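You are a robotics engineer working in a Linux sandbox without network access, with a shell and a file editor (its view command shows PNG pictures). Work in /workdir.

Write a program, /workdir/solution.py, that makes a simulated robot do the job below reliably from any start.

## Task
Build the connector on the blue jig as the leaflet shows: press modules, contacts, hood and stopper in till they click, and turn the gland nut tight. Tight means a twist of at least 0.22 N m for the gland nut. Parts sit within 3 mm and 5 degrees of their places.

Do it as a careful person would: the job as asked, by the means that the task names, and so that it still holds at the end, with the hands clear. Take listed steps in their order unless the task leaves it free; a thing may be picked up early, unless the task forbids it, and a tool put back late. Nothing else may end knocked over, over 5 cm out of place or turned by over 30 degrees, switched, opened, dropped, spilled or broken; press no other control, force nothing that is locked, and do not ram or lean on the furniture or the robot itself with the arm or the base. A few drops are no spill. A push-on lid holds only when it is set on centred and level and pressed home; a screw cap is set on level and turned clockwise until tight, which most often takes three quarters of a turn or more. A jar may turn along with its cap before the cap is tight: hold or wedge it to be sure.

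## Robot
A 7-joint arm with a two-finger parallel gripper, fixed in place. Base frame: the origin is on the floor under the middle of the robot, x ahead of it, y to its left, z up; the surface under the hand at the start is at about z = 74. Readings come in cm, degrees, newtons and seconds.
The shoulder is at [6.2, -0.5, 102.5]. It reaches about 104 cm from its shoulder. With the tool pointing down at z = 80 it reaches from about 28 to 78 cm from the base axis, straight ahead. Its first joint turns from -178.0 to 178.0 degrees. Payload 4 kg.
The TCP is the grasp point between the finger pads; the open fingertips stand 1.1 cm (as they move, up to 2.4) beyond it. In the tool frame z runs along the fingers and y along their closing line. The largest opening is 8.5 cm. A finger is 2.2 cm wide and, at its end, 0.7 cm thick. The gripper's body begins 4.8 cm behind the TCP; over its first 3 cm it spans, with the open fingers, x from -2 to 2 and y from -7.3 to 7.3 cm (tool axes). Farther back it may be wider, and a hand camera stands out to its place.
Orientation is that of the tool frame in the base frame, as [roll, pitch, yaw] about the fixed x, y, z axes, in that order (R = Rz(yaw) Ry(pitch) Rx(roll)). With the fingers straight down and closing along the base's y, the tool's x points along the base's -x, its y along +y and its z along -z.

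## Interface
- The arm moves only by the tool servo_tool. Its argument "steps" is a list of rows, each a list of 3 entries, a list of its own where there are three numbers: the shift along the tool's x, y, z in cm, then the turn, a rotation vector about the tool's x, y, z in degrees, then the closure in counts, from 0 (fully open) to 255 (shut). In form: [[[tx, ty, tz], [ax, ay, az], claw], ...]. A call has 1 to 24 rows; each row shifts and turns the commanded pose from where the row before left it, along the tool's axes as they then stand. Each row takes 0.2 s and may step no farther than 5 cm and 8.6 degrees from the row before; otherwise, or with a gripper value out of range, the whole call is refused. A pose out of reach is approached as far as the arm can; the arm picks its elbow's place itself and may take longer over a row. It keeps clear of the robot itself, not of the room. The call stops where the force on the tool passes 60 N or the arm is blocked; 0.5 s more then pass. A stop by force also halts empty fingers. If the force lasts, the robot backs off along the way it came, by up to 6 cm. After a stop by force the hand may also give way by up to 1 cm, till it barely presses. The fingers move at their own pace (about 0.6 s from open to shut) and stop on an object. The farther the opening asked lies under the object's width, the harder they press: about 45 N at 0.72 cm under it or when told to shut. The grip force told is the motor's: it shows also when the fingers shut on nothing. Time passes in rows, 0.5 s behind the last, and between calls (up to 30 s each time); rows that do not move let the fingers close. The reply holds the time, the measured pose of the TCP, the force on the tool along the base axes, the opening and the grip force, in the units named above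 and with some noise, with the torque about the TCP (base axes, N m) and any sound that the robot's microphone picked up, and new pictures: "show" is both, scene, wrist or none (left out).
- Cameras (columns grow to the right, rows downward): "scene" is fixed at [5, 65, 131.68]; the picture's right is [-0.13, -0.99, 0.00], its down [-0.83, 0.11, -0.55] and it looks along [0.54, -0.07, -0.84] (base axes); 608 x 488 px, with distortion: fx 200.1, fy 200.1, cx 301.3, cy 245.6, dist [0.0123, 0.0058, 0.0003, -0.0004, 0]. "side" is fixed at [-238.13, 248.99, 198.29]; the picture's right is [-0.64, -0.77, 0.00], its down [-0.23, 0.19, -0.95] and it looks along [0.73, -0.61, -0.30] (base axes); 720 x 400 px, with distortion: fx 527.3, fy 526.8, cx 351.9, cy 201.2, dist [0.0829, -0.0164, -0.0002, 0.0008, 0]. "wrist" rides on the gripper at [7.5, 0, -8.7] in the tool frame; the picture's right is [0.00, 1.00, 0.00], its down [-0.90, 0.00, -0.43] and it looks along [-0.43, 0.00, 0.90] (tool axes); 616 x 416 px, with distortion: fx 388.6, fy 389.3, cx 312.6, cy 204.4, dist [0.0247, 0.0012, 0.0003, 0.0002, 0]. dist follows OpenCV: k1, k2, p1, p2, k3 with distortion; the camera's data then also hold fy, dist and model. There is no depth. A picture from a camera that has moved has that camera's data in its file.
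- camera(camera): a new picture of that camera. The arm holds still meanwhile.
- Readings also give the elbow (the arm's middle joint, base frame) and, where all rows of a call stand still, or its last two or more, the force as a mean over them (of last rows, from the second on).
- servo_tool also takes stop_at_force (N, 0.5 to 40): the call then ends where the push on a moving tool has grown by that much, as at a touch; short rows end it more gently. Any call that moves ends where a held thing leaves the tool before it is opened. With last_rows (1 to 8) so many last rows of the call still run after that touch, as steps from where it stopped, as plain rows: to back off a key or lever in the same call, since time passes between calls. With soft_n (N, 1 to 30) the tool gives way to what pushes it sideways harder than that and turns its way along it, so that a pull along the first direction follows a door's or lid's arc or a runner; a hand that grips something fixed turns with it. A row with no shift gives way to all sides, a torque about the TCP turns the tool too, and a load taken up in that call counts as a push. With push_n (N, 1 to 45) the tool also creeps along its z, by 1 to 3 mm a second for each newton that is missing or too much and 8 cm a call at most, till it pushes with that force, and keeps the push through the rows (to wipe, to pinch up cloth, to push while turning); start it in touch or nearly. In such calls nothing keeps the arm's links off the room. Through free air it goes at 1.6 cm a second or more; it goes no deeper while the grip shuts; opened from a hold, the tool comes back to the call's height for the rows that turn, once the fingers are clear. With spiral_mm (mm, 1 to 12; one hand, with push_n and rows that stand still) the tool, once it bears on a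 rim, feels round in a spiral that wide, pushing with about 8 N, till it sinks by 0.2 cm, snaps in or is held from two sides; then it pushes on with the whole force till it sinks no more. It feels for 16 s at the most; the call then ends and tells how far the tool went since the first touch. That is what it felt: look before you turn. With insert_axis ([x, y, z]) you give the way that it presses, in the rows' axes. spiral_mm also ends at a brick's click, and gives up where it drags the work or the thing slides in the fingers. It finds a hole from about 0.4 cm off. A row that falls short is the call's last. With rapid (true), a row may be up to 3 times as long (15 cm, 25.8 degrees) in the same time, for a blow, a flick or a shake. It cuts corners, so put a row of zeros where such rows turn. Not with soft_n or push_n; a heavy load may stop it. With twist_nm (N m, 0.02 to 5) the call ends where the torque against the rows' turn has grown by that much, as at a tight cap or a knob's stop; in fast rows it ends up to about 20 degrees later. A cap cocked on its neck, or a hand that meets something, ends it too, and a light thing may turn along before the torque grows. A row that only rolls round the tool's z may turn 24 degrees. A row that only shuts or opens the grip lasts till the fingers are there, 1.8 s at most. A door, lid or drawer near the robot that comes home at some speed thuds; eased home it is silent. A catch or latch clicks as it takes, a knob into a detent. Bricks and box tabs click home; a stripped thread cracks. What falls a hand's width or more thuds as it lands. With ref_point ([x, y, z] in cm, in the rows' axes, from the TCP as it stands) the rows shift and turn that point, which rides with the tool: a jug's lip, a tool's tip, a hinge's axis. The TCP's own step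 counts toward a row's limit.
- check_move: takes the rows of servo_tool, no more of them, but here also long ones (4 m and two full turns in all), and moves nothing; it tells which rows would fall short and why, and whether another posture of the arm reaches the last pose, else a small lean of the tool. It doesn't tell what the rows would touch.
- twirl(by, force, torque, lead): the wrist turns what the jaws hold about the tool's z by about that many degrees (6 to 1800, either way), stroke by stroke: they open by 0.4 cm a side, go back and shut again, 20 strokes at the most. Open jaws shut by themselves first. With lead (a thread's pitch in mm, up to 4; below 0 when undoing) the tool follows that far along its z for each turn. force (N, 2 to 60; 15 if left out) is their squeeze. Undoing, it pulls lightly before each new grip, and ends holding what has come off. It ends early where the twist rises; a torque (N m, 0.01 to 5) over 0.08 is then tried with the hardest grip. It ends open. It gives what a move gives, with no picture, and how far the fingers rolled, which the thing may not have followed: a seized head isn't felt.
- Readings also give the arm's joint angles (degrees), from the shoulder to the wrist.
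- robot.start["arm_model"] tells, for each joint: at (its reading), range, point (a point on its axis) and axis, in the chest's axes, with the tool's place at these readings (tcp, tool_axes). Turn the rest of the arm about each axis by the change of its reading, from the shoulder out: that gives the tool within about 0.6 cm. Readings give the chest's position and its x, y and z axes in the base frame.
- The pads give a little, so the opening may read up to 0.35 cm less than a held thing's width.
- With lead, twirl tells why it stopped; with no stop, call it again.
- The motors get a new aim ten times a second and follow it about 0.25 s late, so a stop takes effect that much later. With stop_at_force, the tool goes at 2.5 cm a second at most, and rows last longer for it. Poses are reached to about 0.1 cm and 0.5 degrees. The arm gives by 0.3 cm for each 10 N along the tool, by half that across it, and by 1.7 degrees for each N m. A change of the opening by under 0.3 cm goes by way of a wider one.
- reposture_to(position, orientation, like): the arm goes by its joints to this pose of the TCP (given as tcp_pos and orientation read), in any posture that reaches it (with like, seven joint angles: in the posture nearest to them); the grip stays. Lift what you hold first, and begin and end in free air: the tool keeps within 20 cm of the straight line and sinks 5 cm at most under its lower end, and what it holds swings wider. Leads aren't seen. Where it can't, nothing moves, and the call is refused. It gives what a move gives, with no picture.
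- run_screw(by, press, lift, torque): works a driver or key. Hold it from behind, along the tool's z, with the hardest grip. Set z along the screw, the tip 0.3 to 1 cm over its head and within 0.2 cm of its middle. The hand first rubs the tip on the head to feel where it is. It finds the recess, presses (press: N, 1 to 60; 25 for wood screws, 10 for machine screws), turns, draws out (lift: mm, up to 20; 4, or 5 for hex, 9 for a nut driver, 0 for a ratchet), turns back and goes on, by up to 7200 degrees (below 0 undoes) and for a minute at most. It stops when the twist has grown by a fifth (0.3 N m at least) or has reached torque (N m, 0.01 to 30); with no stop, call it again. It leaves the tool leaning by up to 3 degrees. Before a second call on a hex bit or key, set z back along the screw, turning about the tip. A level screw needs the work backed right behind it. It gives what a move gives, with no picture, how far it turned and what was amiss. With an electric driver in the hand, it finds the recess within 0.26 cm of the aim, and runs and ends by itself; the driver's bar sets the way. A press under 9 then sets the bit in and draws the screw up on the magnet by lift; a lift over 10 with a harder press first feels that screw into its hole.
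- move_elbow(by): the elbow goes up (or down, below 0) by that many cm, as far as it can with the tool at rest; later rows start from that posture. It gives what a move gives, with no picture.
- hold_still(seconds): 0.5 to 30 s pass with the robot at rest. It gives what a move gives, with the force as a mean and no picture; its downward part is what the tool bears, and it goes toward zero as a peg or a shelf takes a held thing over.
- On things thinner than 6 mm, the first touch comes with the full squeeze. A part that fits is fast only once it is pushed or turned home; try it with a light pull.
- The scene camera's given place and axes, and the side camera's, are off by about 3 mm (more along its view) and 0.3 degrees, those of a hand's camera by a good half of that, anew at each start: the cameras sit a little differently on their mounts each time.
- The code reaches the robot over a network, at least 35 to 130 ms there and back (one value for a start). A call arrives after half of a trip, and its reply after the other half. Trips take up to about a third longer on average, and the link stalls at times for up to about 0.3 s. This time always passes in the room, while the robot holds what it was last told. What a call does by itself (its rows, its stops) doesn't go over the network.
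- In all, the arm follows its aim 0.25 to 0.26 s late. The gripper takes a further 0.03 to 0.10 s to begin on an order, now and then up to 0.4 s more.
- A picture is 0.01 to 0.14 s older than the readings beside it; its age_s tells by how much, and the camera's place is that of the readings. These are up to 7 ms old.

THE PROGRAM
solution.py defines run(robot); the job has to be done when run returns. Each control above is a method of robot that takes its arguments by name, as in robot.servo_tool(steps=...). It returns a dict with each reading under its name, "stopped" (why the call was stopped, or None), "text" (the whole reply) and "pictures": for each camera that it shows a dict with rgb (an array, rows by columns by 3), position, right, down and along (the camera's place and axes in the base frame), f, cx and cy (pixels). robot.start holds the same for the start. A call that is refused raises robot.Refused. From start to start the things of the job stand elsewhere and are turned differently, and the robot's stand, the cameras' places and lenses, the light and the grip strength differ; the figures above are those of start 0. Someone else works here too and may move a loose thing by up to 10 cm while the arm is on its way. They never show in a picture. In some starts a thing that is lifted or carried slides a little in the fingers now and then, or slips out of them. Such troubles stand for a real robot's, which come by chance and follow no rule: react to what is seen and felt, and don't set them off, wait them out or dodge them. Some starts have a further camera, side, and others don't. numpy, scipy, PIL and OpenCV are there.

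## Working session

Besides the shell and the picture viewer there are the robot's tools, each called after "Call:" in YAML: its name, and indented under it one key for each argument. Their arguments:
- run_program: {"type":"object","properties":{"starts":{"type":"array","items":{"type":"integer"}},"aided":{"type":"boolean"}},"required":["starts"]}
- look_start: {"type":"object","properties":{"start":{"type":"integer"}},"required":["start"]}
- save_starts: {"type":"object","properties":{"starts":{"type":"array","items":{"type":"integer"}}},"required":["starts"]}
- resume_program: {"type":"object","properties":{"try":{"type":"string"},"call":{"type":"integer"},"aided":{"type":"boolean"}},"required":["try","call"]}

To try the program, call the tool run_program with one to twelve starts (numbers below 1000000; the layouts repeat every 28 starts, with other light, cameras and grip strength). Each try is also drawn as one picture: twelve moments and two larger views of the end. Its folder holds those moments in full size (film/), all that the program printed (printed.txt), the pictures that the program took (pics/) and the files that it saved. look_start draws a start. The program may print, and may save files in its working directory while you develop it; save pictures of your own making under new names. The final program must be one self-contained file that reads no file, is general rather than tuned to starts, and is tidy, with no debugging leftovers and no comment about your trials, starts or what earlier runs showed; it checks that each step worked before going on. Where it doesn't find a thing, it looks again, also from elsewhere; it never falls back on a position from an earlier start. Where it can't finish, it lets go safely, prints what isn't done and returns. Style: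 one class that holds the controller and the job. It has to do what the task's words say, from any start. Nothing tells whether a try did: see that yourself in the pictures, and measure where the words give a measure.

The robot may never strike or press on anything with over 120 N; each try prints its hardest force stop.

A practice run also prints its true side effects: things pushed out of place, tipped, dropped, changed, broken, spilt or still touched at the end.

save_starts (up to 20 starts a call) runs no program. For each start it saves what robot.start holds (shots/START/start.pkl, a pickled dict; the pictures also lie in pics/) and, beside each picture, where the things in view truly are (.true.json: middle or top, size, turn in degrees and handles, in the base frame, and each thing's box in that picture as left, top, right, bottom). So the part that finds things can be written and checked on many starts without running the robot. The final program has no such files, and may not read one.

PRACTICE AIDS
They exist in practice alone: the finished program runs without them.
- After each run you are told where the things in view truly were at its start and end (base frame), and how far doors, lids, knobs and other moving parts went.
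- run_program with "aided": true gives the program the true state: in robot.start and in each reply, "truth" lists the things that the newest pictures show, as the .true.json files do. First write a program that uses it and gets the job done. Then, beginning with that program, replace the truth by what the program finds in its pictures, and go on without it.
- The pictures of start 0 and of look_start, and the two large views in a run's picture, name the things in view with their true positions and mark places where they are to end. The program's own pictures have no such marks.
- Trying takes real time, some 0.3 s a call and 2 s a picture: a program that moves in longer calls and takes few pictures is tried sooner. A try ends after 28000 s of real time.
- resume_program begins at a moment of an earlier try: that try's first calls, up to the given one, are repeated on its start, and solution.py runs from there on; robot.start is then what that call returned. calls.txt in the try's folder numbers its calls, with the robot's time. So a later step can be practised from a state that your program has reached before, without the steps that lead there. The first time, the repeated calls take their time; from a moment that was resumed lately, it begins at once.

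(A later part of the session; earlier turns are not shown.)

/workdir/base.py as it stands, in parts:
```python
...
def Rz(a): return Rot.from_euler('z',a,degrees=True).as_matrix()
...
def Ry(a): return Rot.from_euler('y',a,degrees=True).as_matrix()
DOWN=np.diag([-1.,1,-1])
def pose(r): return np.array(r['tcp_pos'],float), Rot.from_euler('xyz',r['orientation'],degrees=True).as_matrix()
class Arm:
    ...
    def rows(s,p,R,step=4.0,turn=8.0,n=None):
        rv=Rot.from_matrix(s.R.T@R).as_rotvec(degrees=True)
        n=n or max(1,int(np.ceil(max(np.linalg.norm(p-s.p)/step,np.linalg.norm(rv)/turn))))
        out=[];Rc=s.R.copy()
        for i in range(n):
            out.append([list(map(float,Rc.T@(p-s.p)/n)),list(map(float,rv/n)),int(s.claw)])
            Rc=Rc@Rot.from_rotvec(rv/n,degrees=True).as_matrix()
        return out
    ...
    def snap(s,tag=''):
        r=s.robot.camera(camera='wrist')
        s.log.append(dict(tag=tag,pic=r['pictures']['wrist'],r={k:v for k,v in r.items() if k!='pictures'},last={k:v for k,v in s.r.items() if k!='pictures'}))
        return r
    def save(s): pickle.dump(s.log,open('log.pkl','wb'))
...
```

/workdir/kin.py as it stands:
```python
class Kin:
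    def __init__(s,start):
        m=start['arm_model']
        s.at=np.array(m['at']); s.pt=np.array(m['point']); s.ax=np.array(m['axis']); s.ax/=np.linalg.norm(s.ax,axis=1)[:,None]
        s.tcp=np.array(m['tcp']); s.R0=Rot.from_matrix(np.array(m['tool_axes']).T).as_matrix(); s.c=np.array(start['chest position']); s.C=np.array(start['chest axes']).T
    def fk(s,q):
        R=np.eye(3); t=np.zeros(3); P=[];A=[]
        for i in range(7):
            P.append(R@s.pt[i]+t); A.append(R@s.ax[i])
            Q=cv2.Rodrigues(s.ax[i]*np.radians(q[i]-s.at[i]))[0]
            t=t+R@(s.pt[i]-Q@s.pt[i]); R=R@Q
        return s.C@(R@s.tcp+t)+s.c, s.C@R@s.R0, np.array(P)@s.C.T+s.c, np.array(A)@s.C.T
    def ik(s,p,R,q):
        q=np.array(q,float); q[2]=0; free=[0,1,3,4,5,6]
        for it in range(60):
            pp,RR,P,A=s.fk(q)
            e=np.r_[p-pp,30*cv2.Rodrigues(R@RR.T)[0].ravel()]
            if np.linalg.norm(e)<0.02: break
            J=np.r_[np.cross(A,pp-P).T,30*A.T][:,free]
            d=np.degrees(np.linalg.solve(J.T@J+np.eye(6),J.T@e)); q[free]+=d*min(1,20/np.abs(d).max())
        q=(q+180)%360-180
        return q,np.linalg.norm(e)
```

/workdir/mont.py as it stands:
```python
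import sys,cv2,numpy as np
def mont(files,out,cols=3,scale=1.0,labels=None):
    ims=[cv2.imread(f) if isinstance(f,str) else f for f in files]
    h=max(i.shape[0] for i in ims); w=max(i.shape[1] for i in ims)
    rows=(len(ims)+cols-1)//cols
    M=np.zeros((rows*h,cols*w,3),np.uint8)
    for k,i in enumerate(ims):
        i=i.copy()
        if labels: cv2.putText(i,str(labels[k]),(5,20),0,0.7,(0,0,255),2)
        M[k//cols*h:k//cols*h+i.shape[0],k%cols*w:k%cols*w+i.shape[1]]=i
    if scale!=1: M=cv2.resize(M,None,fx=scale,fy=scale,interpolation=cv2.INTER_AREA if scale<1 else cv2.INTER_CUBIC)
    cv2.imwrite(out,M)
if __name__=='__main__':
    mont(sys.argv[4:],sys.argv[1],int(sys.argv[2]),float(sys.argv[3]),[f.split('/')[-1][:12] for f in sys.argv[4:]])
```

View /workdir/tmp/a.png

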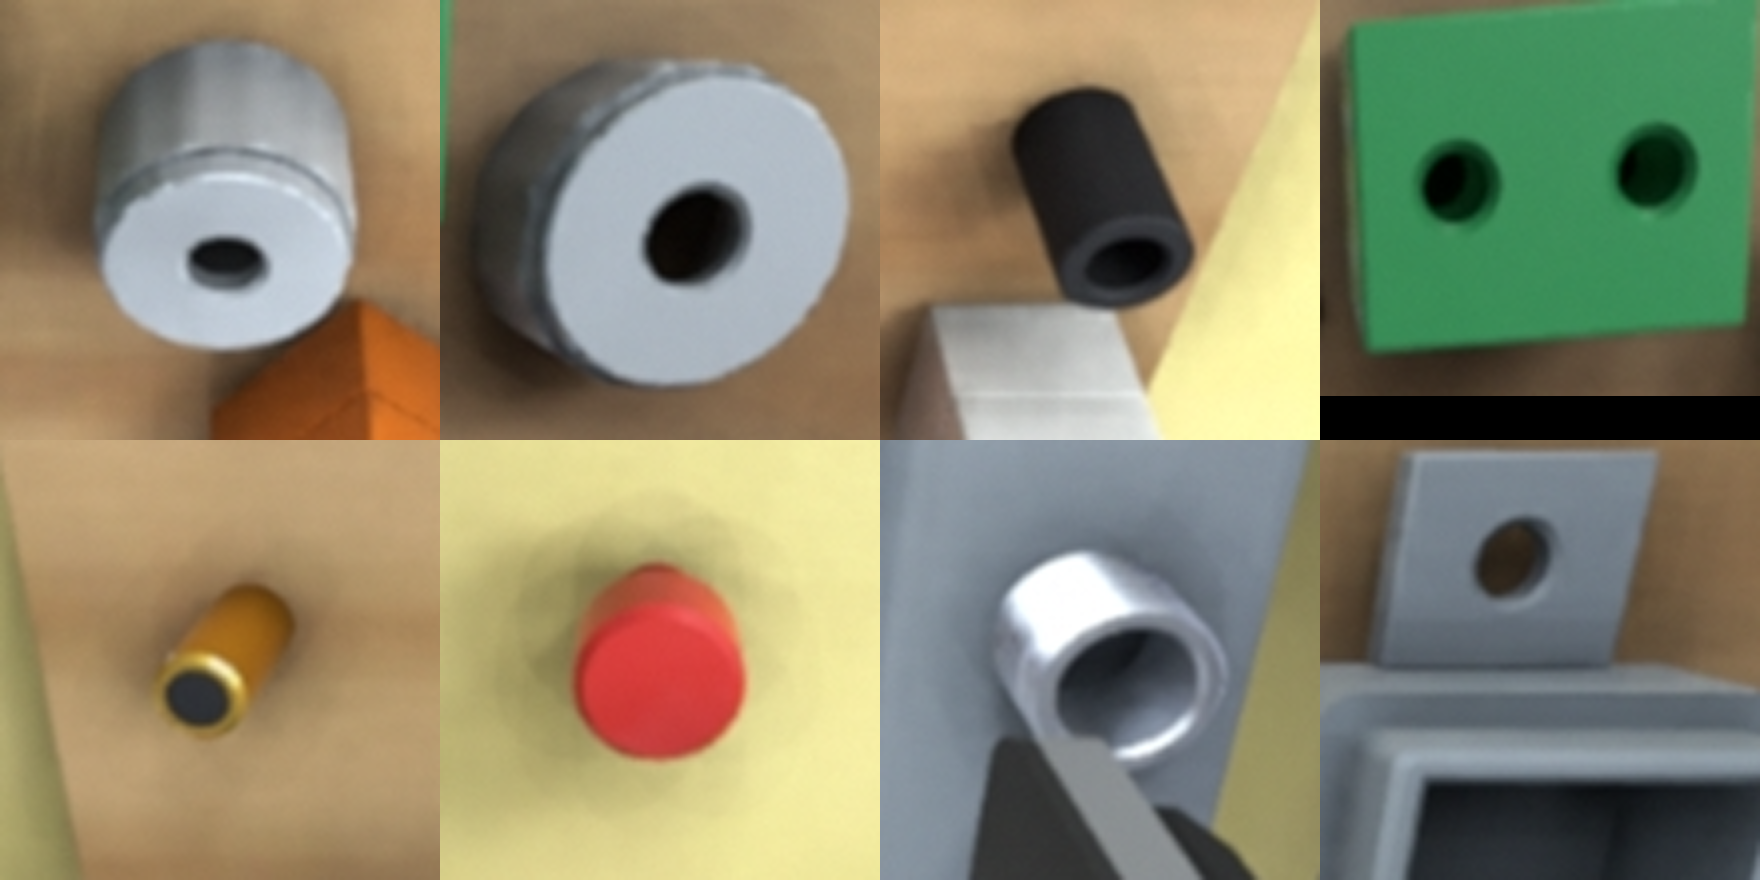

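```bash
cd /workdir
cat > x0.py <<'E'
def tip(w): return 1.1+np.sqrt(5.715**2-(w/2-.6)**2)-4.397
def counts(w): return int(round(np.interp(w,[0,1.0,1.77,3.55,5.21,6.81,8.5],[255,225,200,150,100,50,0])))
class X(Arm):
    def __init__(s,robot,claw=0):
        super().__init__(robot); s.k=Kin(robot.start) if 'arm_model' in robot.start else Kin(pickle.load(open('/workdir/shots/2/start.pkl','rb'))); s.claw=claw
    def say(s,t=''):
        r=s.r; ex={k:v for k,v in r.items() if k not in('text','time','tcp_pos','orientation','force','wrist_torque','grip_width','finger_force','joint angles','elbow',"joints allow a turn about the tool's z of",'chest position','chest axes','pictures','truth','mean force','arm_model') and v}
        print(t,r['tcp_pos'],'F',r['force'],'w',r['grip_width'],r['finger_force'],ex)
    def send(s,rows,**k):
        for i in range(0,len(rows),24):
            s.r=s.robot.servo_tool(steps=rows[i:i+24],**k)
            if s.r['stopped']: break
        s.p,s.R=pose(s.r)
    def line(s,p,R=None,step=2,**k): s.send(s.rows(np.array(p,float),s.R if R is None else R,step),**k)
    def fine(s,p,R,tol=.04):
        for i in range(5):
            e=Rot.from_matrix(s.R.T@R).magnitude()*57.3
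            if np.linalg.norm(s.p-p)<tol and e<.35: break
            s.line(p,R if e>.25 else s.R)
    def ik(s,p,R):
        az=np.degrees(np.arctan2(p[1],p[0]-6)); return s.k.ik(p,R,[az,30,0,80,0,70,(np.degrees(np.arctan2(R[1,0],R[0,0]))-az+180)%360-180])
    def joint(s,p,R):
        q0=s.ik(s.p,s.R)[0]; q1,e=s.ik(p,R); assert e<.1,(p,e)
        n=int(np.abs(q1-q0).max()/3.5)+1; rows=[]; pp,RR=s.k.fk(q0)[:2]
        for t in np.linspace(0,1,n+1)[1:]:
            p2,R2=s.k.fk(q0+(q1-q0)*t)[:2]
            rows.append([list(map(float,RR.T@(p2-pp))),list(map(float,Rot.from_matrix(RR.T@R2).as_rotvec(degrees=True))),s.claw]); pp,RR=p2,R2
        s.send(rows); s.line(p,R)
    def grip(s,w):
        s.claw=counts(w); s.send([[[0,0,0],[0,0,0],s.claw]])
    def hand(s,xy,yaw):
        az=np.degrees(np.arctan2(xy[1],xy[0]-6)); y=az+(yaw-az+90)%180-90
        return Rz(y+180)@DOWN
    def travel(s,p,R,z=97):
        def hub(p):
            d=p[:2]-[6,0]; r=np.linalg.norm(d); return np.r_[np.array([6,0])+d*min(1,45/r),z]
        s.joint(hub(s.p),s.R); s.joint(hub(p),R); s.joint(p,R)
    def pick(s,name,xy,yaw,ztip,w,extra=1.2,squeeze=1.0,up=8):
        R=s.hand(xy,yaw); p=np.r_[xy,ztip+tip(w)]
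        s.claw=counts(w+extra); s.travel(p+[0,0,up],R); s.snap(name+' pre')
        s.line(p+[0,0,2],R); s.fine(p+[0,0,2],R,.1); s.line(p,R,stop_at_force=8); s.fine(p,R); s.say(name+' down')
        s.grip(max(0,w-squeeze)); s.say(name+' grip'); s.snap(name+' grip'); s.line(p+[0,0,up],R); s.say('lift')
    def over(s,name,xy,yaw,z):
        R=s.hand(xy,yaw); p=np.r_[xy,z]; s.travel(p+[0,0,4],R); s.line(p,R); s.fine(p,R); s.say(name+' over'); s.snap(name+' over')
    def down(s,d,f,step=.3,**k):
        s.line(s.p-[0,0,d],step=step,stop_at_force=f,**k); s.say('down %g %g'%(d,f))
    def push(s,f,n=8,**k):
        s.send([[[0,0,0],[0,0,0],s.claw]]*n,push_n=f,**k); s.say('push %g'%f)
    def leave(s,name,w,up=8):
        s.grip(w); s.say('open'); s.line(s.p+[0,0,up]); s.r0=s.snap(name+' left')
        print([(t['name'],t['centre'],t['yaw'],t['tilt'],t['foot_top_z']) for t in s.r0.get('truth',[]) if name in t['name'] and t['centre'][1]<40])
JIG=np.array([30.54,32.96]); JY=18.29
def J(x,y=0): return JIG+Rz(JY)[:2,:2]@[x,y]
E
cat > e1.py <<'E'
def run(robot):
    a=X(robot)
    try:
        p=np.array([48,8,102.]); R=Rz(190)@DOWN
        a.r=robot.reposture_to(position=list(p),orientation=list(Rot.from_matrix(R).as_euler('xyz',degrees=True)),like=list(a.ik(p,R)[0])); a.p,a.R=pose(a.r)
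        a.pick('housing',[72.24,8.56],-35.85,77.0,5.4,1.4,up=7)
        a.over('housing',J(0),JY,77.1+.8+tip(5.4)); a.down(2.4,6); a.leave('housing',6.5)
        a.pick('gasket',[67.22,1.58],-35.85,75.8,5.6,1.2,.5)
        a.over('gasket',J(0),JY,79.4-.4+tip(5.6)); a.down(2.4,5); a.leave('gasket',6.8)
        a.pick('orange',[28.92,65.62],-89.2,80.1,3.6)
        a.over('orange',J(-4.635),JY,79.4+3.4+tip(3.6)); a.down(4,5); a.down(1,10,.1); a.down(1,15,.1); a.leave('orange',4.6)
    finally: a.save()
E
cat base.py kin.py x0.py e1.py > solution.py
```

```text
(no output)
```

Call:
run_program:
  starts: [2]
  aided: true

```text
start 2: the program ran to its end; ended at 154 s after 115 calls; force stops 0; side effects: none; picture: runs/009_start2/film.png
truly, at the start (base frame, cm): connector jig middle [30.6, 32.9, 75.4], turned 18.0 degrees; connector housing middle [72.2, 8.5, 78.1], turned -36.0 degrees; housing gasket middle [67.2, 1.6, 76.5], turned -36.0 degrees; orange module middle [29.0, 65.6, 79.0], turned -89.0 degrees; white module middle [25.0, 69.8, 79.0], turned -49.0 degrees; blue module middle [35.3, 58.1, 79.0], turned -49.0 degrees; green module middle [28.4, 55.5, 79.0], turned -135.0 degrees; connector hood middle [77.3, 15.5, 80.2], turned -36.0 degrees; gland nut middle [26.2, 60.5, 78.0], turned -49.0 degrees; connector shell rest middle [72.2, 8.5, 75.1], turned -36.0 degrees; connector leaflet middle [54.4, 40.2, 87.3], turned -45.0 degrees
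truly, at the end (base frame, cm): connector jig middle [30.6, 32.9, 75.4], turned 18.0 degrees; connector housing middle [30.6, 33.0, 77.3], turned 18.0 degrees; housing gasket middle [30.6, 32.9, 78.1], turned 18.0 degrees; orange module middle [26.1, 31.5, 78.5], turned -162.0 degrees; white module middle [25.0, 69.8, 79.0], turned -49.0 degrees; blue module middle [35.3, 58.1, 79.0], turned -49.0 degrees; green module middle [28.4, 55.5, 79.0], turned -135.0 degrees; power contact middle [23.5, 47.8, 76.7], turned -49.0 degrees; connector hood middle [77.5, 15.6, 80.2], turned -36.0 degrees; gland nut middle [26.2, 60.5, 78.0], turned -49.0 degrees; gland stopper middle [11.2, 41.4, 75.3], turned -132.0 degrees; connector leaflet middle [54.4, 40.2, 87.3], turned -45.0 degrees; connector parts block middle [24.3, 58.8, 75.6], turned -49.0 degrees
housing down [72.35, 8.54, 79.5] F [-8.8, -3.6, 30.9] w 6.99 4.6 {}
housing grip [72.34, 8.54, 78.68] F [0.6, -2.2, 20.8] w 5.41 27.8 {}
lift [71.72, 8.72, 84.25] F [0.4, -0.3, -3.3] w 5.41 27.8 {}
housing over [30.5, 32.97, 79.89] F [0.1, -0.1, -3.1] w 5.41 28.1 {}
down 2.4 6 [30.56, 32.95, 77.82] F [1.0, 1.3, -2.4] w 5.41 28.1 {'stopped': "stopped in row 9: the force on the tool changed by as much as was asked; the commanded pose now lies on the row's line, as far along as the tool got", 'stopped in row 9': "the force on the tool changed by as much as was asked; the commanded pose now lies on the row's line, as far along as the tool got"}
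open [30.51, 32.89, 77.84] F [0.3, 0.1, -0.5] w 6.57 0.1 {}
[('connector housing', [30.5, 32.9, 77.3], 18.0, 0, [75.4, 79.2])]
gasket down [67.13, 1.59, 77.76] F [-0.6, 0.9, 0.0] w 6.87 0.1 {}
gasket grip [67.13, 1.59, 77.8] F [-0.4, 0.0, -0.2] w 5.62 17.5 {}
lift [67.22, 1.63, 85.66] F [0.5, 0.3, -0.3] w 5.62 17.6 {}
gasket over [30.56, 32.95, 80.95] F [-0.3, 0.7, -0.1] w 5.62 17.4 {}
down 2.4 5 [30.46, 32.86, 79.83] F [-0.5, -0.8, 0.5] w 5.62 17.5 {'stopped': "stopped in row 6: the force on the tool changed by as much as was asked; the commanded pose now lies on the row's line, as far along as the tool got", 'stopped in row 6': "the force on the tool changed by as much as was asked; the commanded pose now lies on the row's line, as far along as the tool got"}
open [30.53, 32.92, 79.83] F [0.3, 0.5, 0.0] w 6.88 0.1 {}
[('housing gasket', [30.6, 32.9, 78.1], 18.0, 0, [77.8, 78.5])]
orange down [28.93, 65.66, 82.29] F [0.6, 1.0, -0.2] w 4.8 0.1 {}
orange grip [28.93, 65.66, 82.32] F [0.0, -0.4, 0.4] w 3.65 27.4 {}
lift [28.85, 65.59, 90.44] F [-0.1, -0.1, -1.3] w 3.65 27.1 {}
orange over [26.16, 31.59, 85.16] F [0.6, 0.3, 0.0] w 3.65 27.8 {}
down 4 5 [26.17, 31.55, 83.47] F [-2.2, -2.1, -3.5] w 3.65 27.7 {'stopped': "stopped in row 8: the force on the tool changed by as much as was asked; the commanded pose now lies on the row's line, as far along as the tool got", 'stopped in row 8': "the force on the tool changed by as much as was asked; the commanded pose now lies on the row's line, as far along as the tool got"}
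down 1 10 [26.15, 31.55, 82.78] F [-3.1, -4.1, 7.1] w 3.65 26.8 {}
down 1 15 [26.15, 31.54, 81.85] F [-2.3, -4.7, 8.4] w 3.65 26.8 {}
open [26.16, 31.55, 81.86] F [0.3, -0.3, -0.3] w 4.52 0.1 {}
[('orange module', [26.1, 31.5, 78.5], -162.0, 1, [76.2, 80.8])]
```

```bash
cd /workdir; cat > last.py <<'E'
import sys,glob,pickle
from mont import *
d=sorted(glob.glob('runs/*'))[-1]; print(d)
L=pickle.load(open(d+'/log.pkl','rb'))
if len(sys.argv)>1: L=[l for l in L if any(k in l['tag'] for k in sys.argv[1:])]
mont([l['pic']['rgb'][:,:,::-1] for l in L],'tmp/a.png',4,0.7,[l['tag'] for l in L])
E
python3 last.py; head -12 $(ls -d runs/* | tail -1)/printed.txt
```

```text
runs/009_start2
housing down [72.35, 8.54, 79.5] F [-8.8, -3.6, 30.9] w 6.99 4.6 {}
housing grip [72.34, 8.54, 78.68] F [0.6, -2.2, 20.8] w 5.41 27.8 {}
lift [71.72, 8.72, 84.25] F [0.4, -0.3, -3.3] w 5.41 27.8 {}
housing over [30.5, 32.97, 79.89] F [0.1, -0.1, -3.1] w 5.41 28.1 {}
down 2.4 6 [30.56, 32.95, 77.82] F [1.0, 1.3, -2.4] w 5.41 28.1 {'stopped': "stopped in row 9: the force on the tool changed by as much as was asked; the commanded pose now lies on the row's line, as far along as the tool got", 'stopped in row 9': "the force on the tool changed by as much as was asked; the commanded pose now lies on the row's line, as far along as the tool got"}
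open [30.51, 32.89, 77.84] F [0.3, 0.1, -0.5] w 6.57 0.1 {}
[('connector housing', [30.5, 32.9, 77.3], 18.0, 0, [75.4, 79.2])]
gasket down [67.13, 1.59, 77.76] F [-0.6, 0.9, 0.0] w 6.87 0.1 {}
gasket grip [67.13, 1.59, 77.8] F [-0.4, 0.0, -0.2] w 5.62 17.5 {}
lift [67.22, 1.63, 85.66] F [0.5, 0.3, -0.3] w 5.62 17.6 {}
gasket over [30.56, 32.95, 80.95] F [-0.3, 0.7, -0.1] w 5.62 17.4 {}
down 2.4 5 [30.46, 32.86, 79.83] F [-0.5, -0.8, 0.5] w 5.62 17.5 {'stopped': "stopped in row 6: the force on the tool changed by as much as was asked; the commanded pose now lies on the row's line, as far along as the tool got", 'stopped in row 6': "the force on the tool changed by as much as was asked; the commanded pose now lies on the row's line, as far along as the tool got"}
```

View /workdir/tmp/a.png

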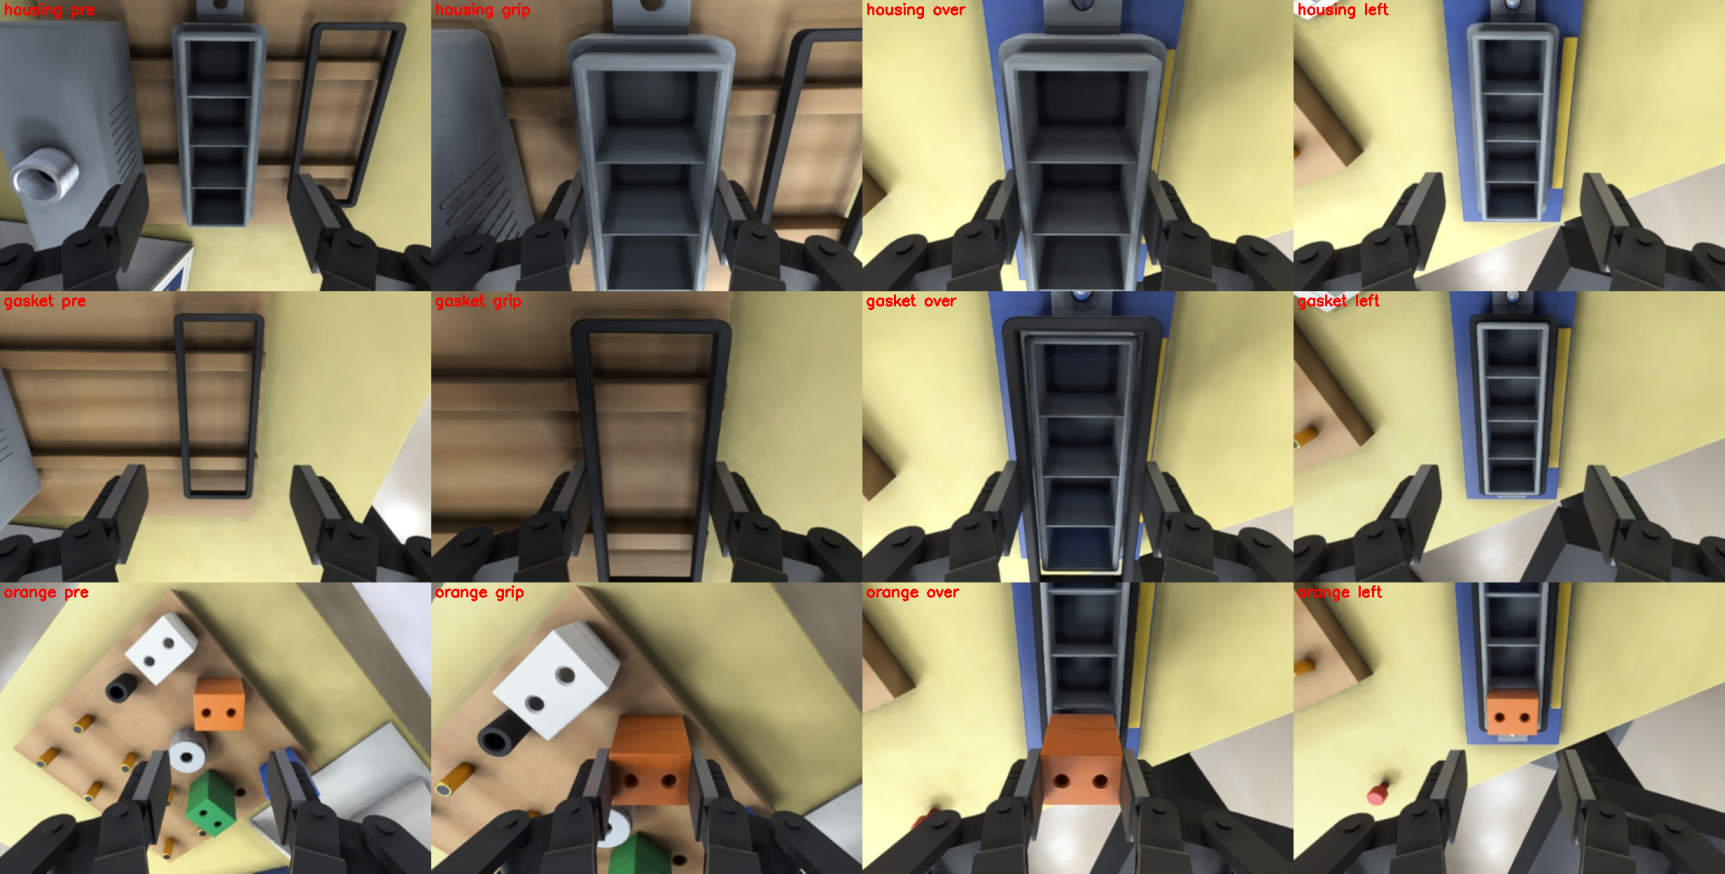

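```bash
cd /workdir; python3 - <<'E'
s=open('x0.py').read()
s=s.replace("if k not in('text',","if not k.startswith('stopped in') and k not in('text',").replace("'arm_model') and v}","'arm_model') and v}\n        ex={k:str(v)[:(28 if k=='stopped' else 200)] for k,v in ex.items()}")
open('x0.py','w').write(s)
E
cat > e1.py <<'E'
def run(robot):
    a=X(robot,counts(4.6))
    try:
        a.grip(0); a.over('press',J(-4.635),JY,81.2+tip(0)); a.down(1,3,.2)
        for i in range(5):
            a.down(.25,35,.1)
            if a.r['force'][2]>35: break
        a.leave('orange',0)
        a.pick('white',[24.93,69.83],-48.6,80.1,3.6)
        a.over('white',J(-1.545),JY,79.5+3.4+tip(3.6)); a.down(4,20); a.down(1,20,.1); a.leave('white',4.6)
        a.pick('blue',[35.23,58.1],-48.7,80.1,3.6)
        a.over('blue',J(1.545),JY,79.5+3.4+tip(3.6)); a.down(1,10); a.push(25); a.push(35);a.leave('blue',4.6)
        a.pick('green',[28.33,55.53],-134.6,80.1,3.6,1.0)
        a.over('green',J(4.635+.2,.15),JY,79.5+3.4+tip(3.6)); a.down(1,4); a.push(30,spiral_mm=4); a.leave('green',4.6)
        a.pick('contact',[23.54,47.82],-48.7,77.5,1.0)
        a.over('contact',J(-4.635,.9),JY+90,80.8+3.0+tip(1.0)); a.down(3,5); a.down(1,10,.1); a.down(1,10,.1); a.leave('contact',1.8)
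    finally: a.save()
E
cat base.py kin.py x0.py e1.py > solution.py
```

```text
(no output)
```

Call:
resume_program:
  try: "009_start2"
  call: 115
  aided: true

```text
start 2: the program crashed; ended at 186 s after 26 calls; force stops 0; side effects: none; picture: runs/010_start2/film.png
truly, at the start (base frame, cm): connector jig middle [30.6, 32.9, 75.4], turned 18.0 degrees; connector housing middle [72.2, 8.5, 78.1], turned -36.0 degrees; housing gasket middle [67.2, 1.6, 76.5], turned -36.0 degrees; orange module middle [29.0, 65.6, 79.0], turned -89.0 degrees; white module middle [25.0, 69.8, 79.0], turned -49.0 degrees; blue module middle [35.3, 58.1, 79.0], turned -49.0 degrees; green module middle [28.4, 55.5, 79.0], turned -135.0 degrees; connector hood middle [77.3, 15.5, 80.2], turned -36.0 degrees; gland nut middle [26.2, 60.5, 78.0], turned -49.0 degrees; connector shell rest middle [72.2, 8.5, 75.1], turned -36.0 degrees; connector leaflet middle [54.4, 40.2, 87.3], turned -45.0 degrees
truly, at the end (base frame, cm): connector jig middle [30.6, 33.0, 75.4], turned 18.0 degrees; connector housing middle [30.6, 33.0, 77.3], turned 18.0 degrees; housing gasket middle [30.6, 33.0, 78.1], turned 18.0 degrees; orange module middle [26.1, 31.5, 78.3], turned -162.0 degrees; white module middle [25.0, 69.8, 79.0], turned -49.0 degrees; blue module middle [35.3, 58.1, 79.0], turned -49.0 degrees; power contact middle [20.1, 51.7, 76.7], turned -49.0 degrees; power contact middle [24.0, 55.1, 76.7], turned -49.0 degrees; green module middle [28.4, 55.5, 79.0], turned -135.0 degrees; power contact middle [23.5, 47.8, 76.7], turned -49.0 degrees; power contact middle [27.5, 51.2, 76.7], turned -49.0 degrees; connector hood middle [77.6, 15.7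, 80.2], turned -36.0 degrees; gland nut middle [26.2, 60.5, 78.0], turned -49.0 degrees; gland stopper middle [11.2, 41.4, 75.3], turned -132.0 degrees; connector parts block middle [24.3, 58.8, 75.6], turned -49.0 degrees; connector leaflet middle [54.4, 40.2, 87.3], turned -45.0 degrees
press over [26.12, 31.52, 83.57] F [-0.3, 0.1, 0.6] w 0.0 23.6 {}
down 1 3 [26.15, 31.56, 83.26] F [0.2, 1.2, -0.4] w 0.0 23.5 {'stopped': 'stopped in row 4: the force '}
down 0.25 35 [26.06, 31.61, 83.24] F [0.5, -0.7, 5.0] w 0.0 18.7 {}
down 0.25 35 [26.06, 31.62, 83.21] F [-0.5, -0.6, 8.5] w 0.0 19.1 {}
down 0.25 35 [26.07, 31.63, 83.05] F [-0.6, -1.1, 9.2] w 0.0 18.9 {'heard': 'snap'}
down 0.25 35 [26.08, 31.6, 82.97] F [-2.4, -3.7, 14.0] w 0.0 18.7 {}
down 0.25 35 [26.08, 31.6, 82.96] F [-2.2, -4.1, 21.4] w 0.0 18.6 {}
open [26.08, 31.6, 82.96] F [-2.6, -3.5, 21.9] w 0.0 18.9 {}
[('orange module', [26.1, 31.5, 78.3], -162.0, 0, [76.0, 80.6])]
Traceback (most recent call last):
  File "solution.py", line 124, in run
    a.pick('white',[24.93,69.83],-48.6,80.1,3.6)
    ~~~~~~^^^^^^^^^^^^^^^^^^^^^^^^^^^^^^^^^^^^^^
  File "solution.py", line 102, in pick
    s.claw=counts(w+extra); s.travel(p+[0,0,up],R); s.snap(name+' pre')
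                            ~~~~~~~~^^^^^^^^^^^^^^
  File "solution.py", line 99, in travel
    s.joint(hub(s.p),s.R); s.joint(hub(p),R); s.joint(p,R)
                                              ~~~~~~~^^^^^
  File "solution.py", line 85, in joint
    q0=s.ik(s.p,s.R)[0]; q1,e=s.ik(p,R); assert e<.1,(p,e)
                                                ^^^^
AssertionError: (array([24.93      , 69.83      , 90.39059564]), np.float64(1.512788528294318))
```

```bash
cd /workdir; python3 last.py over left; head -16 $(ls -d runs/* | tail -1)/printed.txt
```

```text
runs/010_start2
press over [26.12, 31.52, 83.57] F [-0.3, 0.1, 0.6] w 0.0 23.6 {}
down 1 3 [26.15, 31.56, 83.26] F [0.2, 1.2, -0.4] w 0.0 23.5 {'stopped': 'stopped in row 4: the force '}
down 0.25 35 [26.06, 31.61, 83.24] F [0.5, -0.7, 5.0] w 0.0 18.7 {}
down 0.25 35 [26.06, 31.62, 83.21] F [-0.5, -0.6, 8.5] w 0.0 19.1 {}
down 0.25 35 [26.07, 31.63, 83.05] F [-0.6, -1.1, 9.2] w 0.0 18.9 {'heard': 'snap'}
down 0.25 35 [26.08, 31.6, 82.97] F [-2.4, -3.7, 14.0] w 0.0 18.7 {}
down 0.25 35 [26.08, 31.6, 82.96] F [-2.2, -4.1, 21.4] w 0.0 18.6 {}
open [26.08, 31.6, 82.96] F [-2.6, -3.5, 21.9] w 0.0 18.9 {}
[('orange module', [26.1, 31.5, 78.3], -162.0, 0, [76.0, 80.6])]
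Traceback (most recent call last):
  File "solution.py", line 124, in run
    a.pick('white',[24.93,69.83],-48.6,80.1,3.6)
```

View /workdir/tmp/a.png

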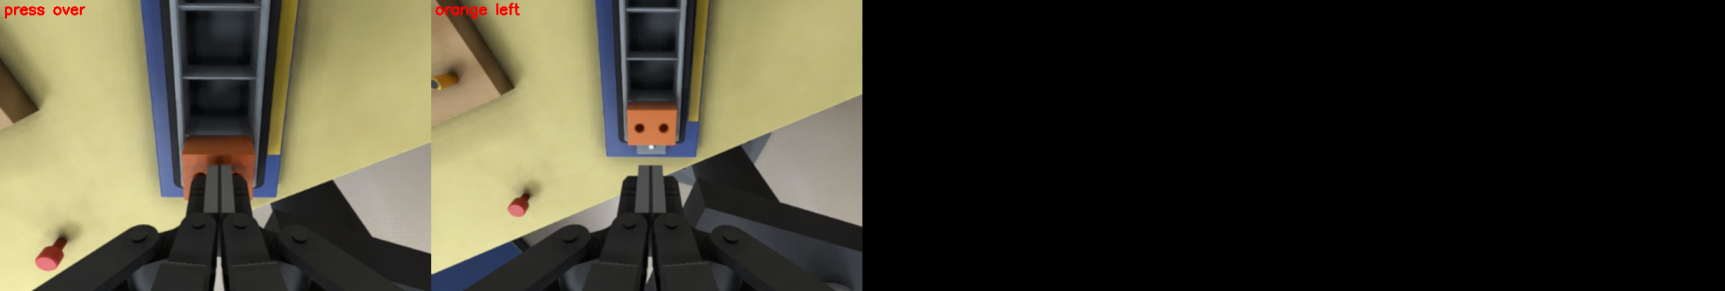

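```bash
cd /workdir; cat > e1.py <<'E'
def run(robot):
    a=X(robot,255)
    try:
        a.pick('white',[24.93,69.83],-48.6,80.1,3.6,up=4.5)
        a.over('white',J(-1.545),JY,79.5+3.4+tip(3.6)); a.down(4,20); a.down(1,20,.1); a.leave('white',4.6)
        a.pick('blue',[35.23,58.1],-48.7,80.1,3.6)
        a.over('blue',J(1.545),JY,79.5+3.4+tip(3.6)); a.down(1,10); a.push(20); a.push(20);a.leave('blue',4.6)
        a.pick('green',[28.33,55.53],-134.6,80.1,3.6,1.0)
        a.over('green',J(4.635+.2,.15),JY,79.5+3.4+tip(3.6)); a.down(1,4); a.push(20,spiral_mm=4); a.leave('green',4.6)
        a.pick('contact',[23.54,47.82],-48.7,77.5,1.0)
        a.over('contact',J(-4.635,.9),JY+90,80.6+3.3+tip(1.0)); a.down(3,5); a.down(1,10,.1); a.down(1,10,.1); a.leave('contact',1.8)
        a.pick('contact',[27.46,51.25],-48.7,77.5,1.0)
        a.over('contact',J(-4.635+.2,-.9),JY+90,80.6+3.3+tip(1.0)); a.down(1,3); a.push(15,spiral_mm=4); a.leave('contact',1.8)
    finally: a.save()
E
cat base.py kin.py x0.py e1.py > solution.py; wc -l runs/010_start2/calls.txt; tail -4 runs/010_start2/calls.txt
```

```text
141 runs/010_start2/calls.txt
138 177.9 s servo_tool
139 183.4 s servo_tool
140 184.8 s servo_tool
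141 185.7 s servo_tool
```

Call:
resume_program:
  try: "010_start2"
  call: 139
  aided: true

```text
start 2: the program crashed; ended at 188 s after 4 calls; force stops 0; side effects: none; picture: runs/011_start2/film.png
truly, at the start (base frame, cm): connector jig middle [30.6, 32.9, 75.4], turned 18.0 degrees; connector housing middle [72.2, 8.5, 78.1], turned -36.0 degrees; housing gasket middle [67.2, 1.6, 76.5], turned -36.0 degrees; orange module middle [29.0, 65.6, 79.0], turned -89.0 degrees; white module middle [25.0, 69.8, 79.0], turned -49.0 degrees; blue module middle [35.3, 58.1, 79.0], turned -49.0 degrees; green module middle [28.4, 55.5, 79.0], turned -135.0 degrees; connector hood middle [77.3, 15.5, 80.2], turned -36.0 degrees; gland nut middle [26.2, 60.5, 78.0], turned -49.0 degrees; connector shell rest middle [72.2, 8.5, 75.1], turned -36.0 degrees; connector leaflet middle [54.4, 40.2, 87.3], turned -45.0 degrees
truly, at the end (base frame, cm): connector jig middle [30.6, 33.0, 75.4], turned 18.0 degrees; connector housing middle [30.6, 33.0, 77.3], turned 18.0 degrees; housing gasket middle [30.6, 33.0, 78.1], turned 18.0 degrees; orange module middle [26.1, 31.5, 78.3], turned -162.0 degrees; white module middle [25.0, 69.8, 79.0], turned -49.0 degrees; blue module middle [35.3, 58.1, 79.0], turned -49.0 degrees; power contact middle [20.1, 51.7, 76.7], turned -49.0 degrees; power contact middle [24.0, 55.1, 76.7], turned -49.0 degrees; green module middle [28.4, 55.5, 79.0], turned -135.0 degrees; power contact middle [23.5, 47.8, 76.7], turned -49.0 degrees; power contact middle [27.5, 51.2, 76.7], turned -49.0 degrees; connector hood middle [77.6, 15.7, 80.2], turned -36.0 degrees; gland nut middle [26.2, 60.5, 78.0], turned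 -49.0 degrees; gland stopper middle [11.2, 41.4, 75.3], turned -132.0 degrees; connector parts block middle [24.3, 58.8, 75.6], turned -49.0 degrees; connector leaflet middle [54.4, 40.2, 87.3], turned -45.0 degrees
Traceback (most recent call last):
  File "solution.py", line 119, in run
    a.pick('white',[24.93,69.83],-48.6,80.1,3.6,up=4.5)
    ~~~~~~^^^^^^^^^^^^^^^^^^^^^^^^^^^^^^^^^^^^^^^^^^^^^
  File "solution.py", line 102, in pick
    s.claw=counts(w+extra); s.travel(p+[0,0,up],R); s.snap(name+' pre')
                            ~~~~~~~~^^^^^^^^^^^^^^
  File "solution.py", line 99, in travel
    s.joint(hub(s.p),s.R); s.joint(hub(p),R); s.joint(p,R)
                                              ~~~~~~~^^^^^
  File "solution.py", line 85, in joint
    q0=s.ik(s.p,s.R)[0]; q1,e=s.ik(p,R); assert e<.1,(p,e)
                                                ^^^^
AssertionError: (array([24.93      , 69.83      , 86.89059564]), np.float64(0.3516559813110006))
```

```bash
cd /workdir; python3 last.py over left; head -22 $(ls -d runs/* | tail -1)/printed.txt | grep -v -e lift -e open
```

```text
runs/011_start2
Traceback (most recent call last):
  File "solution.py", line 119, in run
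    a.pick('white',[24.93,69.83],-48.6,80.1,3.6,up=4.5)
    ~~~~~~^^^^^^^^^^^^^^^^^^^^^^^^^^^^^^^^^^^^^^^^^^^^^
  File "solution.py", line 102, in pick
    s.claw=counts(w+extra); s.travel(p+[0,0,up],R); s.snap(name+' pre')
                            ~~~~~~~~^^^^^^^^^^^^^^
  File "solution.py", line 99, in travel
    s.joint(hub(s.p),s.R); s.joint(hub(p),R); s.joint(p,R)
                                              ~~~~~~~^^^^^
  File "solution.py", line 85, in joint
    q0=s.ik(s.p,s.R)[0]; q1,e=s.ik(p,R); assert e<.1,(p,e)
                                                ^^^^
AssertionError: (array([24.93      , 69.83      , 86.89059564]), np.float64(0.3516559813110006))Traceback (most recent call last):
  File "/workdir/last.py", line 6, in <module>
    mont([l['pic']['rgb'][:,:,::-1] for l in L],'tmp/a.png',4,0.7,[l['tag'] for l in L])
    ~~~~^^^^^^^^^^^^^^^^^^^^^^^^^^^^^^^^^^^^^^^^^^^^^^^^^^^^^^^^^^^^^^^^^^^^^^^^^^^^^^^^
  File "/workdir/mont.py", line 4, in mont
    h=max(i.shape[0] for i in ims); w=max(i.shape[1] for i in ims)
ValueError: max() iterable argument is empty
```

View /workdir/tmp/a.png

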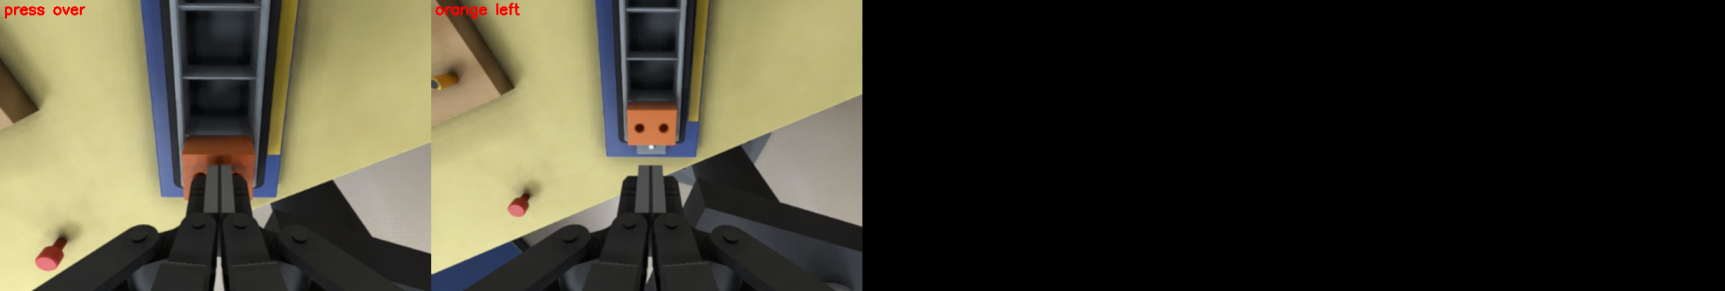

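```bash
cd /workdir; python3 - <<'E'
s=open('x0.py').read()
s=s.replace("return Rz(y+180)@DOWN","return Rz(y)@Ry(-s.lean)@Rz(180)@DOWN").replace("class X(Arm):","class X(Arm):\n    lean=0")
s=s.replace("p=np.r_[xy,ztip+tip(w)]","p=np.r_[xy,ztip]-R[:,2]*tip(w)").replace("p=np.r_[xy,z];","p=np.r_[xy,z-2.35]-R[:,2]*2.35;")
open('x0.py','w').write(s)
s=open('e1.py').read()
s=s.replace("a.pick('white',[24.93,69.83],-48.6,80.1,3.6,up=4.5)","a.lean=15; a.pick('white',[24.93,69.83],-48.6+90,80.3,2.8,.9)")
s=s.replace("a.over('white',J(-1.545),JY,79.5+3.4+tip(3.6)); a.down(4,20); a.down(1,20,.1); a.leave('white',4.6)","a.over('white',J(-1.545),JY+90,79.5+3.6+2.35); a.down(2,10); a.leave('white',3.8); a.lean=0; a.grip(0); a.over('press',J(-1.545),JY,82.2+2.37); a.push(20); a.leave('white',0)")
open('e1.py','w').write(s)
E
cat base.py kin.py x0.py e1.py > solution.py
```

```text
(no output)
```

Call:
resume_program:
  try: "010_start2"
  call: 139
  aided: true

```text
start 2: the program ran to its end; ended at 445 s after 207 calls; force stops 0; side effects: none; picture: runs/012_start2/film.png
truly, at the start (base frame, cm): connector jig middle [30.6, 32.9, 75.4], turned 18.0 degrees; connector housing middle [72.2, 8.5, 78.1], turned -36.0 degrees; housing gasket middle [67.2, 1.6, 76.5], turned -36.0 degrees; orange module middle [29.0, 65.6, 79.0], turned -89.0 degrees; white module middle [25.0, 69.8, 79.0], turned -49.0 degrees; blue module middle [35.3, 58.1, 79.0], turned -49.0 degrees; green module middle [28.4, 55.5, 79.0], turned -135.0 degrees; connector hood middle [77.3, 15.5, 80.2], turned -36.0 degrees; gland nut middle [26.2, 60.5, 78.0], turned -49.0 degrees; connector shell rest middle [72.2, 8.5, 75.1], turned -36.0 degrees; connector leaflet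 middle [54.4, 40.2, 87.3], turned -45.0 degrees
truly, at the end (base frame, cm): connector jig middle [30.6, 33.0, 75.4], turned 18.0 degrees; connector housing middle [30.6, 32.9, 77.3], turned 18.0 degrees; housing gasket middle [30.6, 32.9, 78.1], turned 18.0 degrees; orange module middle [26.1, 31.5, 78.3], turned -161.0 degrees; white module middle [29.1, 32.4, 78.3], turned 18.0 degrees; blue module middle [32.1, 33.4, 78.3], turned -162.0 degrees; green module middle [35.0, 34.4, 78.3], turned -162.0 degrees; power contact middle [25.8, 32.3, 80.7], turned -9.0 degrees; power contact middle [26.4, 30.6, 80.6], turned -72.0 degrees; connector hood middle [77.6, 15.7, 80.2], turned -36.0 degrees; gland nut middle [26.2, 60.5, 78.0], turned -49.0 degrees; connector leaflet middle [54.6, 40.5, 87.3], turned -46.0 degrees; connector parts block middle [24.3, 58.8, 75.6], turned -49.0 degrees
F [-0.3, 0.9, 0.1] w 3.64 28.5 {}
down 1 10 [32.07, 33.46, 84.24] F [1.0, 0.6, 0.5] w 3.64 28.4 {}
push 20 [32.06, 33.45, 81.77] F [0.3, -1.1, 8.4] w 3.64 27.6 {'heard': 'snap'}
push 20 [32.06, 33.47, 81.7] F [0.4, -3.2, 19.0] w 3.64 27.6 {}
open [32.06, 33.45, 81.7] F [-0.2, 0.0, -0.4] w 4.52 0.1 {}
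[('blue module', [32.0, 33.4, 78.3], -162.0, 0, [76.0, 80.6])]
green down [28.42, 55.56, 82.37] F [-0.1, 0.1, -0.5] w 4.52 0.1 {}
green grip [28.41, 55.57, 82.37] F [0.1, 1.3, -0.7] w 3.64 25.9 {}
lift [28.16, 55.43, 90.41] F [0.0, -0.4, -1.3] w 3.64 25.7 {}
green over [35.03, 34.62, 85.2] F [-0.1, 0.0, -1.6] w 3.64 25.9 {}
down 1 4 [35.12, 34.56, 84.69] F [0.6, 0.1, 0.7] w 3.64 26.4 {'stopped': 'stopped in row 4: the force '}
push 20 [35.09, 34.49, 81.67] F [-0.3, -0.1, 0.6] w 3.64 25.8 {'stopped': 'stopped in row 8: it sank an', 'the tool went since the first touch': '[-0.02, -0.08, -3.0]', 'heard': 'snap'}
open [35.09, 34.49, 81.66] F [-0.4, 0.2, 0.4] w 4.51 0.2 {}
[('green module', [35.0, 34.4, 78.3], -162.0, 0, [76.0, 80.6])]
contact down [23.53, 47.81, 79.87] F [-0.3, -0.1, 0.4] w 2.25 0.1 {}
contact grip [23.63, 47.77, 79.87] F [0.0, -0.6, -0.1] w 0.99 28.8 {}
lift [23.46, 47.69, 87.91] F [-0.2, 0.2, 0.8] w 0.99 28.7 {}
contact over [25.85, 32.35, 86.33] F [-0.1, 0.5, 0.1] w 0.99 29.4 {}
down 3 5 [25.83, 32.36, 85.8] F [-0.4, 0.3, -0.2] w 0.99 29.1 {'stopped': 'stopped in row 4: the force '}
down 1 10 [25.83, 32.39, 85.79] F [-0.8, -0.8, 1.4] w 0.99 28.5 {'stopped': 'stopped in row 6: the force '}
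down 1 10 [25.82, 32.37, 85.78] F [-0.9, -0.4, 0.2] w 0.99 28.7 {'stopped': 'stopped in row 6: the force '}
open [25.81, 32.36, 85.77] F [0.3, 0.2, 0.4] w 1.89 0.1 {}
[('power contact', [25.8, 32.3, 80.7], -9.0, 0, [78.5, 82.9])]
contact down [27.56, 51.33, 80.0] F [0.1, 0.0, -0.7] w 2.26 0.1 {}
contact grip [27.53, 51.31, 80.0] F [0.0, -0.4, 0.7] w 0.98 28.6 {}
lift [27.35, 51.23, 87.81] F [-0.2, -0.4, -0.6] w 0.98 28.8 {}
contact over [26.65, 30.63, 86.29] F [-0.4, 0.2, -0.1] w 0.98 28.7 {}
down 1 3 [26.64, 30.65, 86.02] F [-0.1, -0.2, 0.1] w 0.98 29.0 {'stopped': 'stopped in row 3: the force '}
push 15 [26.4, 30.6, 83.76] F [-0.3, 0.8, 0.5] w 0.98 28.5 {'stopped': 'stopped in row 8: it sank an', 'the tool went since the first touch': '[-0.28, -0.08, -2.23]', 'heard': 'snap'}
open [26.4, 30.6, 83.76] F [-0.6, -0.1, 0.3] w 1.88 0.1 {}
[('power contact', [25.8, 32.3, 80.7], -9.0, 0, [78.5, 82.9]), ('power contact', [26.4, 30.6, 80.6], -72.0, 0, [78.4, 82.8])]
```

```bash
cd /workdir; python3 last.py over left; head -22 $(ls -d runs/* | tail -1)/printed.txt | grep -v -e lift -e open
```

```text
runs/012_start2
white down [24.45, 69.33, 82.6] F [-0.1, -1.3, 0.0] w 3.68 0.1 {}
white grip [24.41, 69.37, 82.68] F [-0.1, -0.1, 1.6] w 2.85 27.0 {}
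white over [29.15, 31.92, 85.28] F [0.1, -0.5, 0.0] w 2.85 26.0 {}
down 2 10 [29.23, 31.86, 83.32] F [2.2, -2.4, 3.3] w 2.85 26.3 {}
[('white module', [29.0, 32.5, 79.7], 18.0, 0, [77.3, 82.0])]
press over [29.08, 32.43, 84.64] F [0.1, 0.3, 0.1] w 0.0 23.8 {}
push 20 [29.15, 32.49, 82.96] F [-1.7, -2.6, 19.2] w 0.0 18.6 {'heard': 'snap'}
[('white module', [29.1, 32.5, 78.3], 18.0, 0, [76.0, 80.6])]
blue down [35.29, 58.16, 82.39] F [0.4, -0.1, 0.2] w 4.76 0.0 {}
blue grip [35.29, 58.16, 82.42] F [0.3, 0.3, 0.4] w 3.64 27.7 {}
blue over [32.09, 33.47, 85.25] F [-0.3, 0.9, 0.1] w 3.64 28.5 {}
down 1 10 [32.07, 33.46, 84.24] F [1.0, 0.6, 0.5] w 3.64 28.4 {}
push 20 [32.06, 33.45, 81.77] F [0.3, -1.1, 8.4] w 3.64 27.6 {'heard': 'snap'}
push 20 [32.06, 33.47, 81.7] F [0.4, -3.2, 19.0] w 3.64 27.6 {}
[('blue module', [32.0, 33.4, 78.3], -162.0, 0, [76.0, 80.6])]
green down [28.42, 55.56, 82.37] F [-0.1, 0.1, -0.5] w 4.52 0.1 {}
green grip [28.41, 55.57, 82.37] F [0.1, 1.3, -0.7] w 3.64 25.9 {}
```

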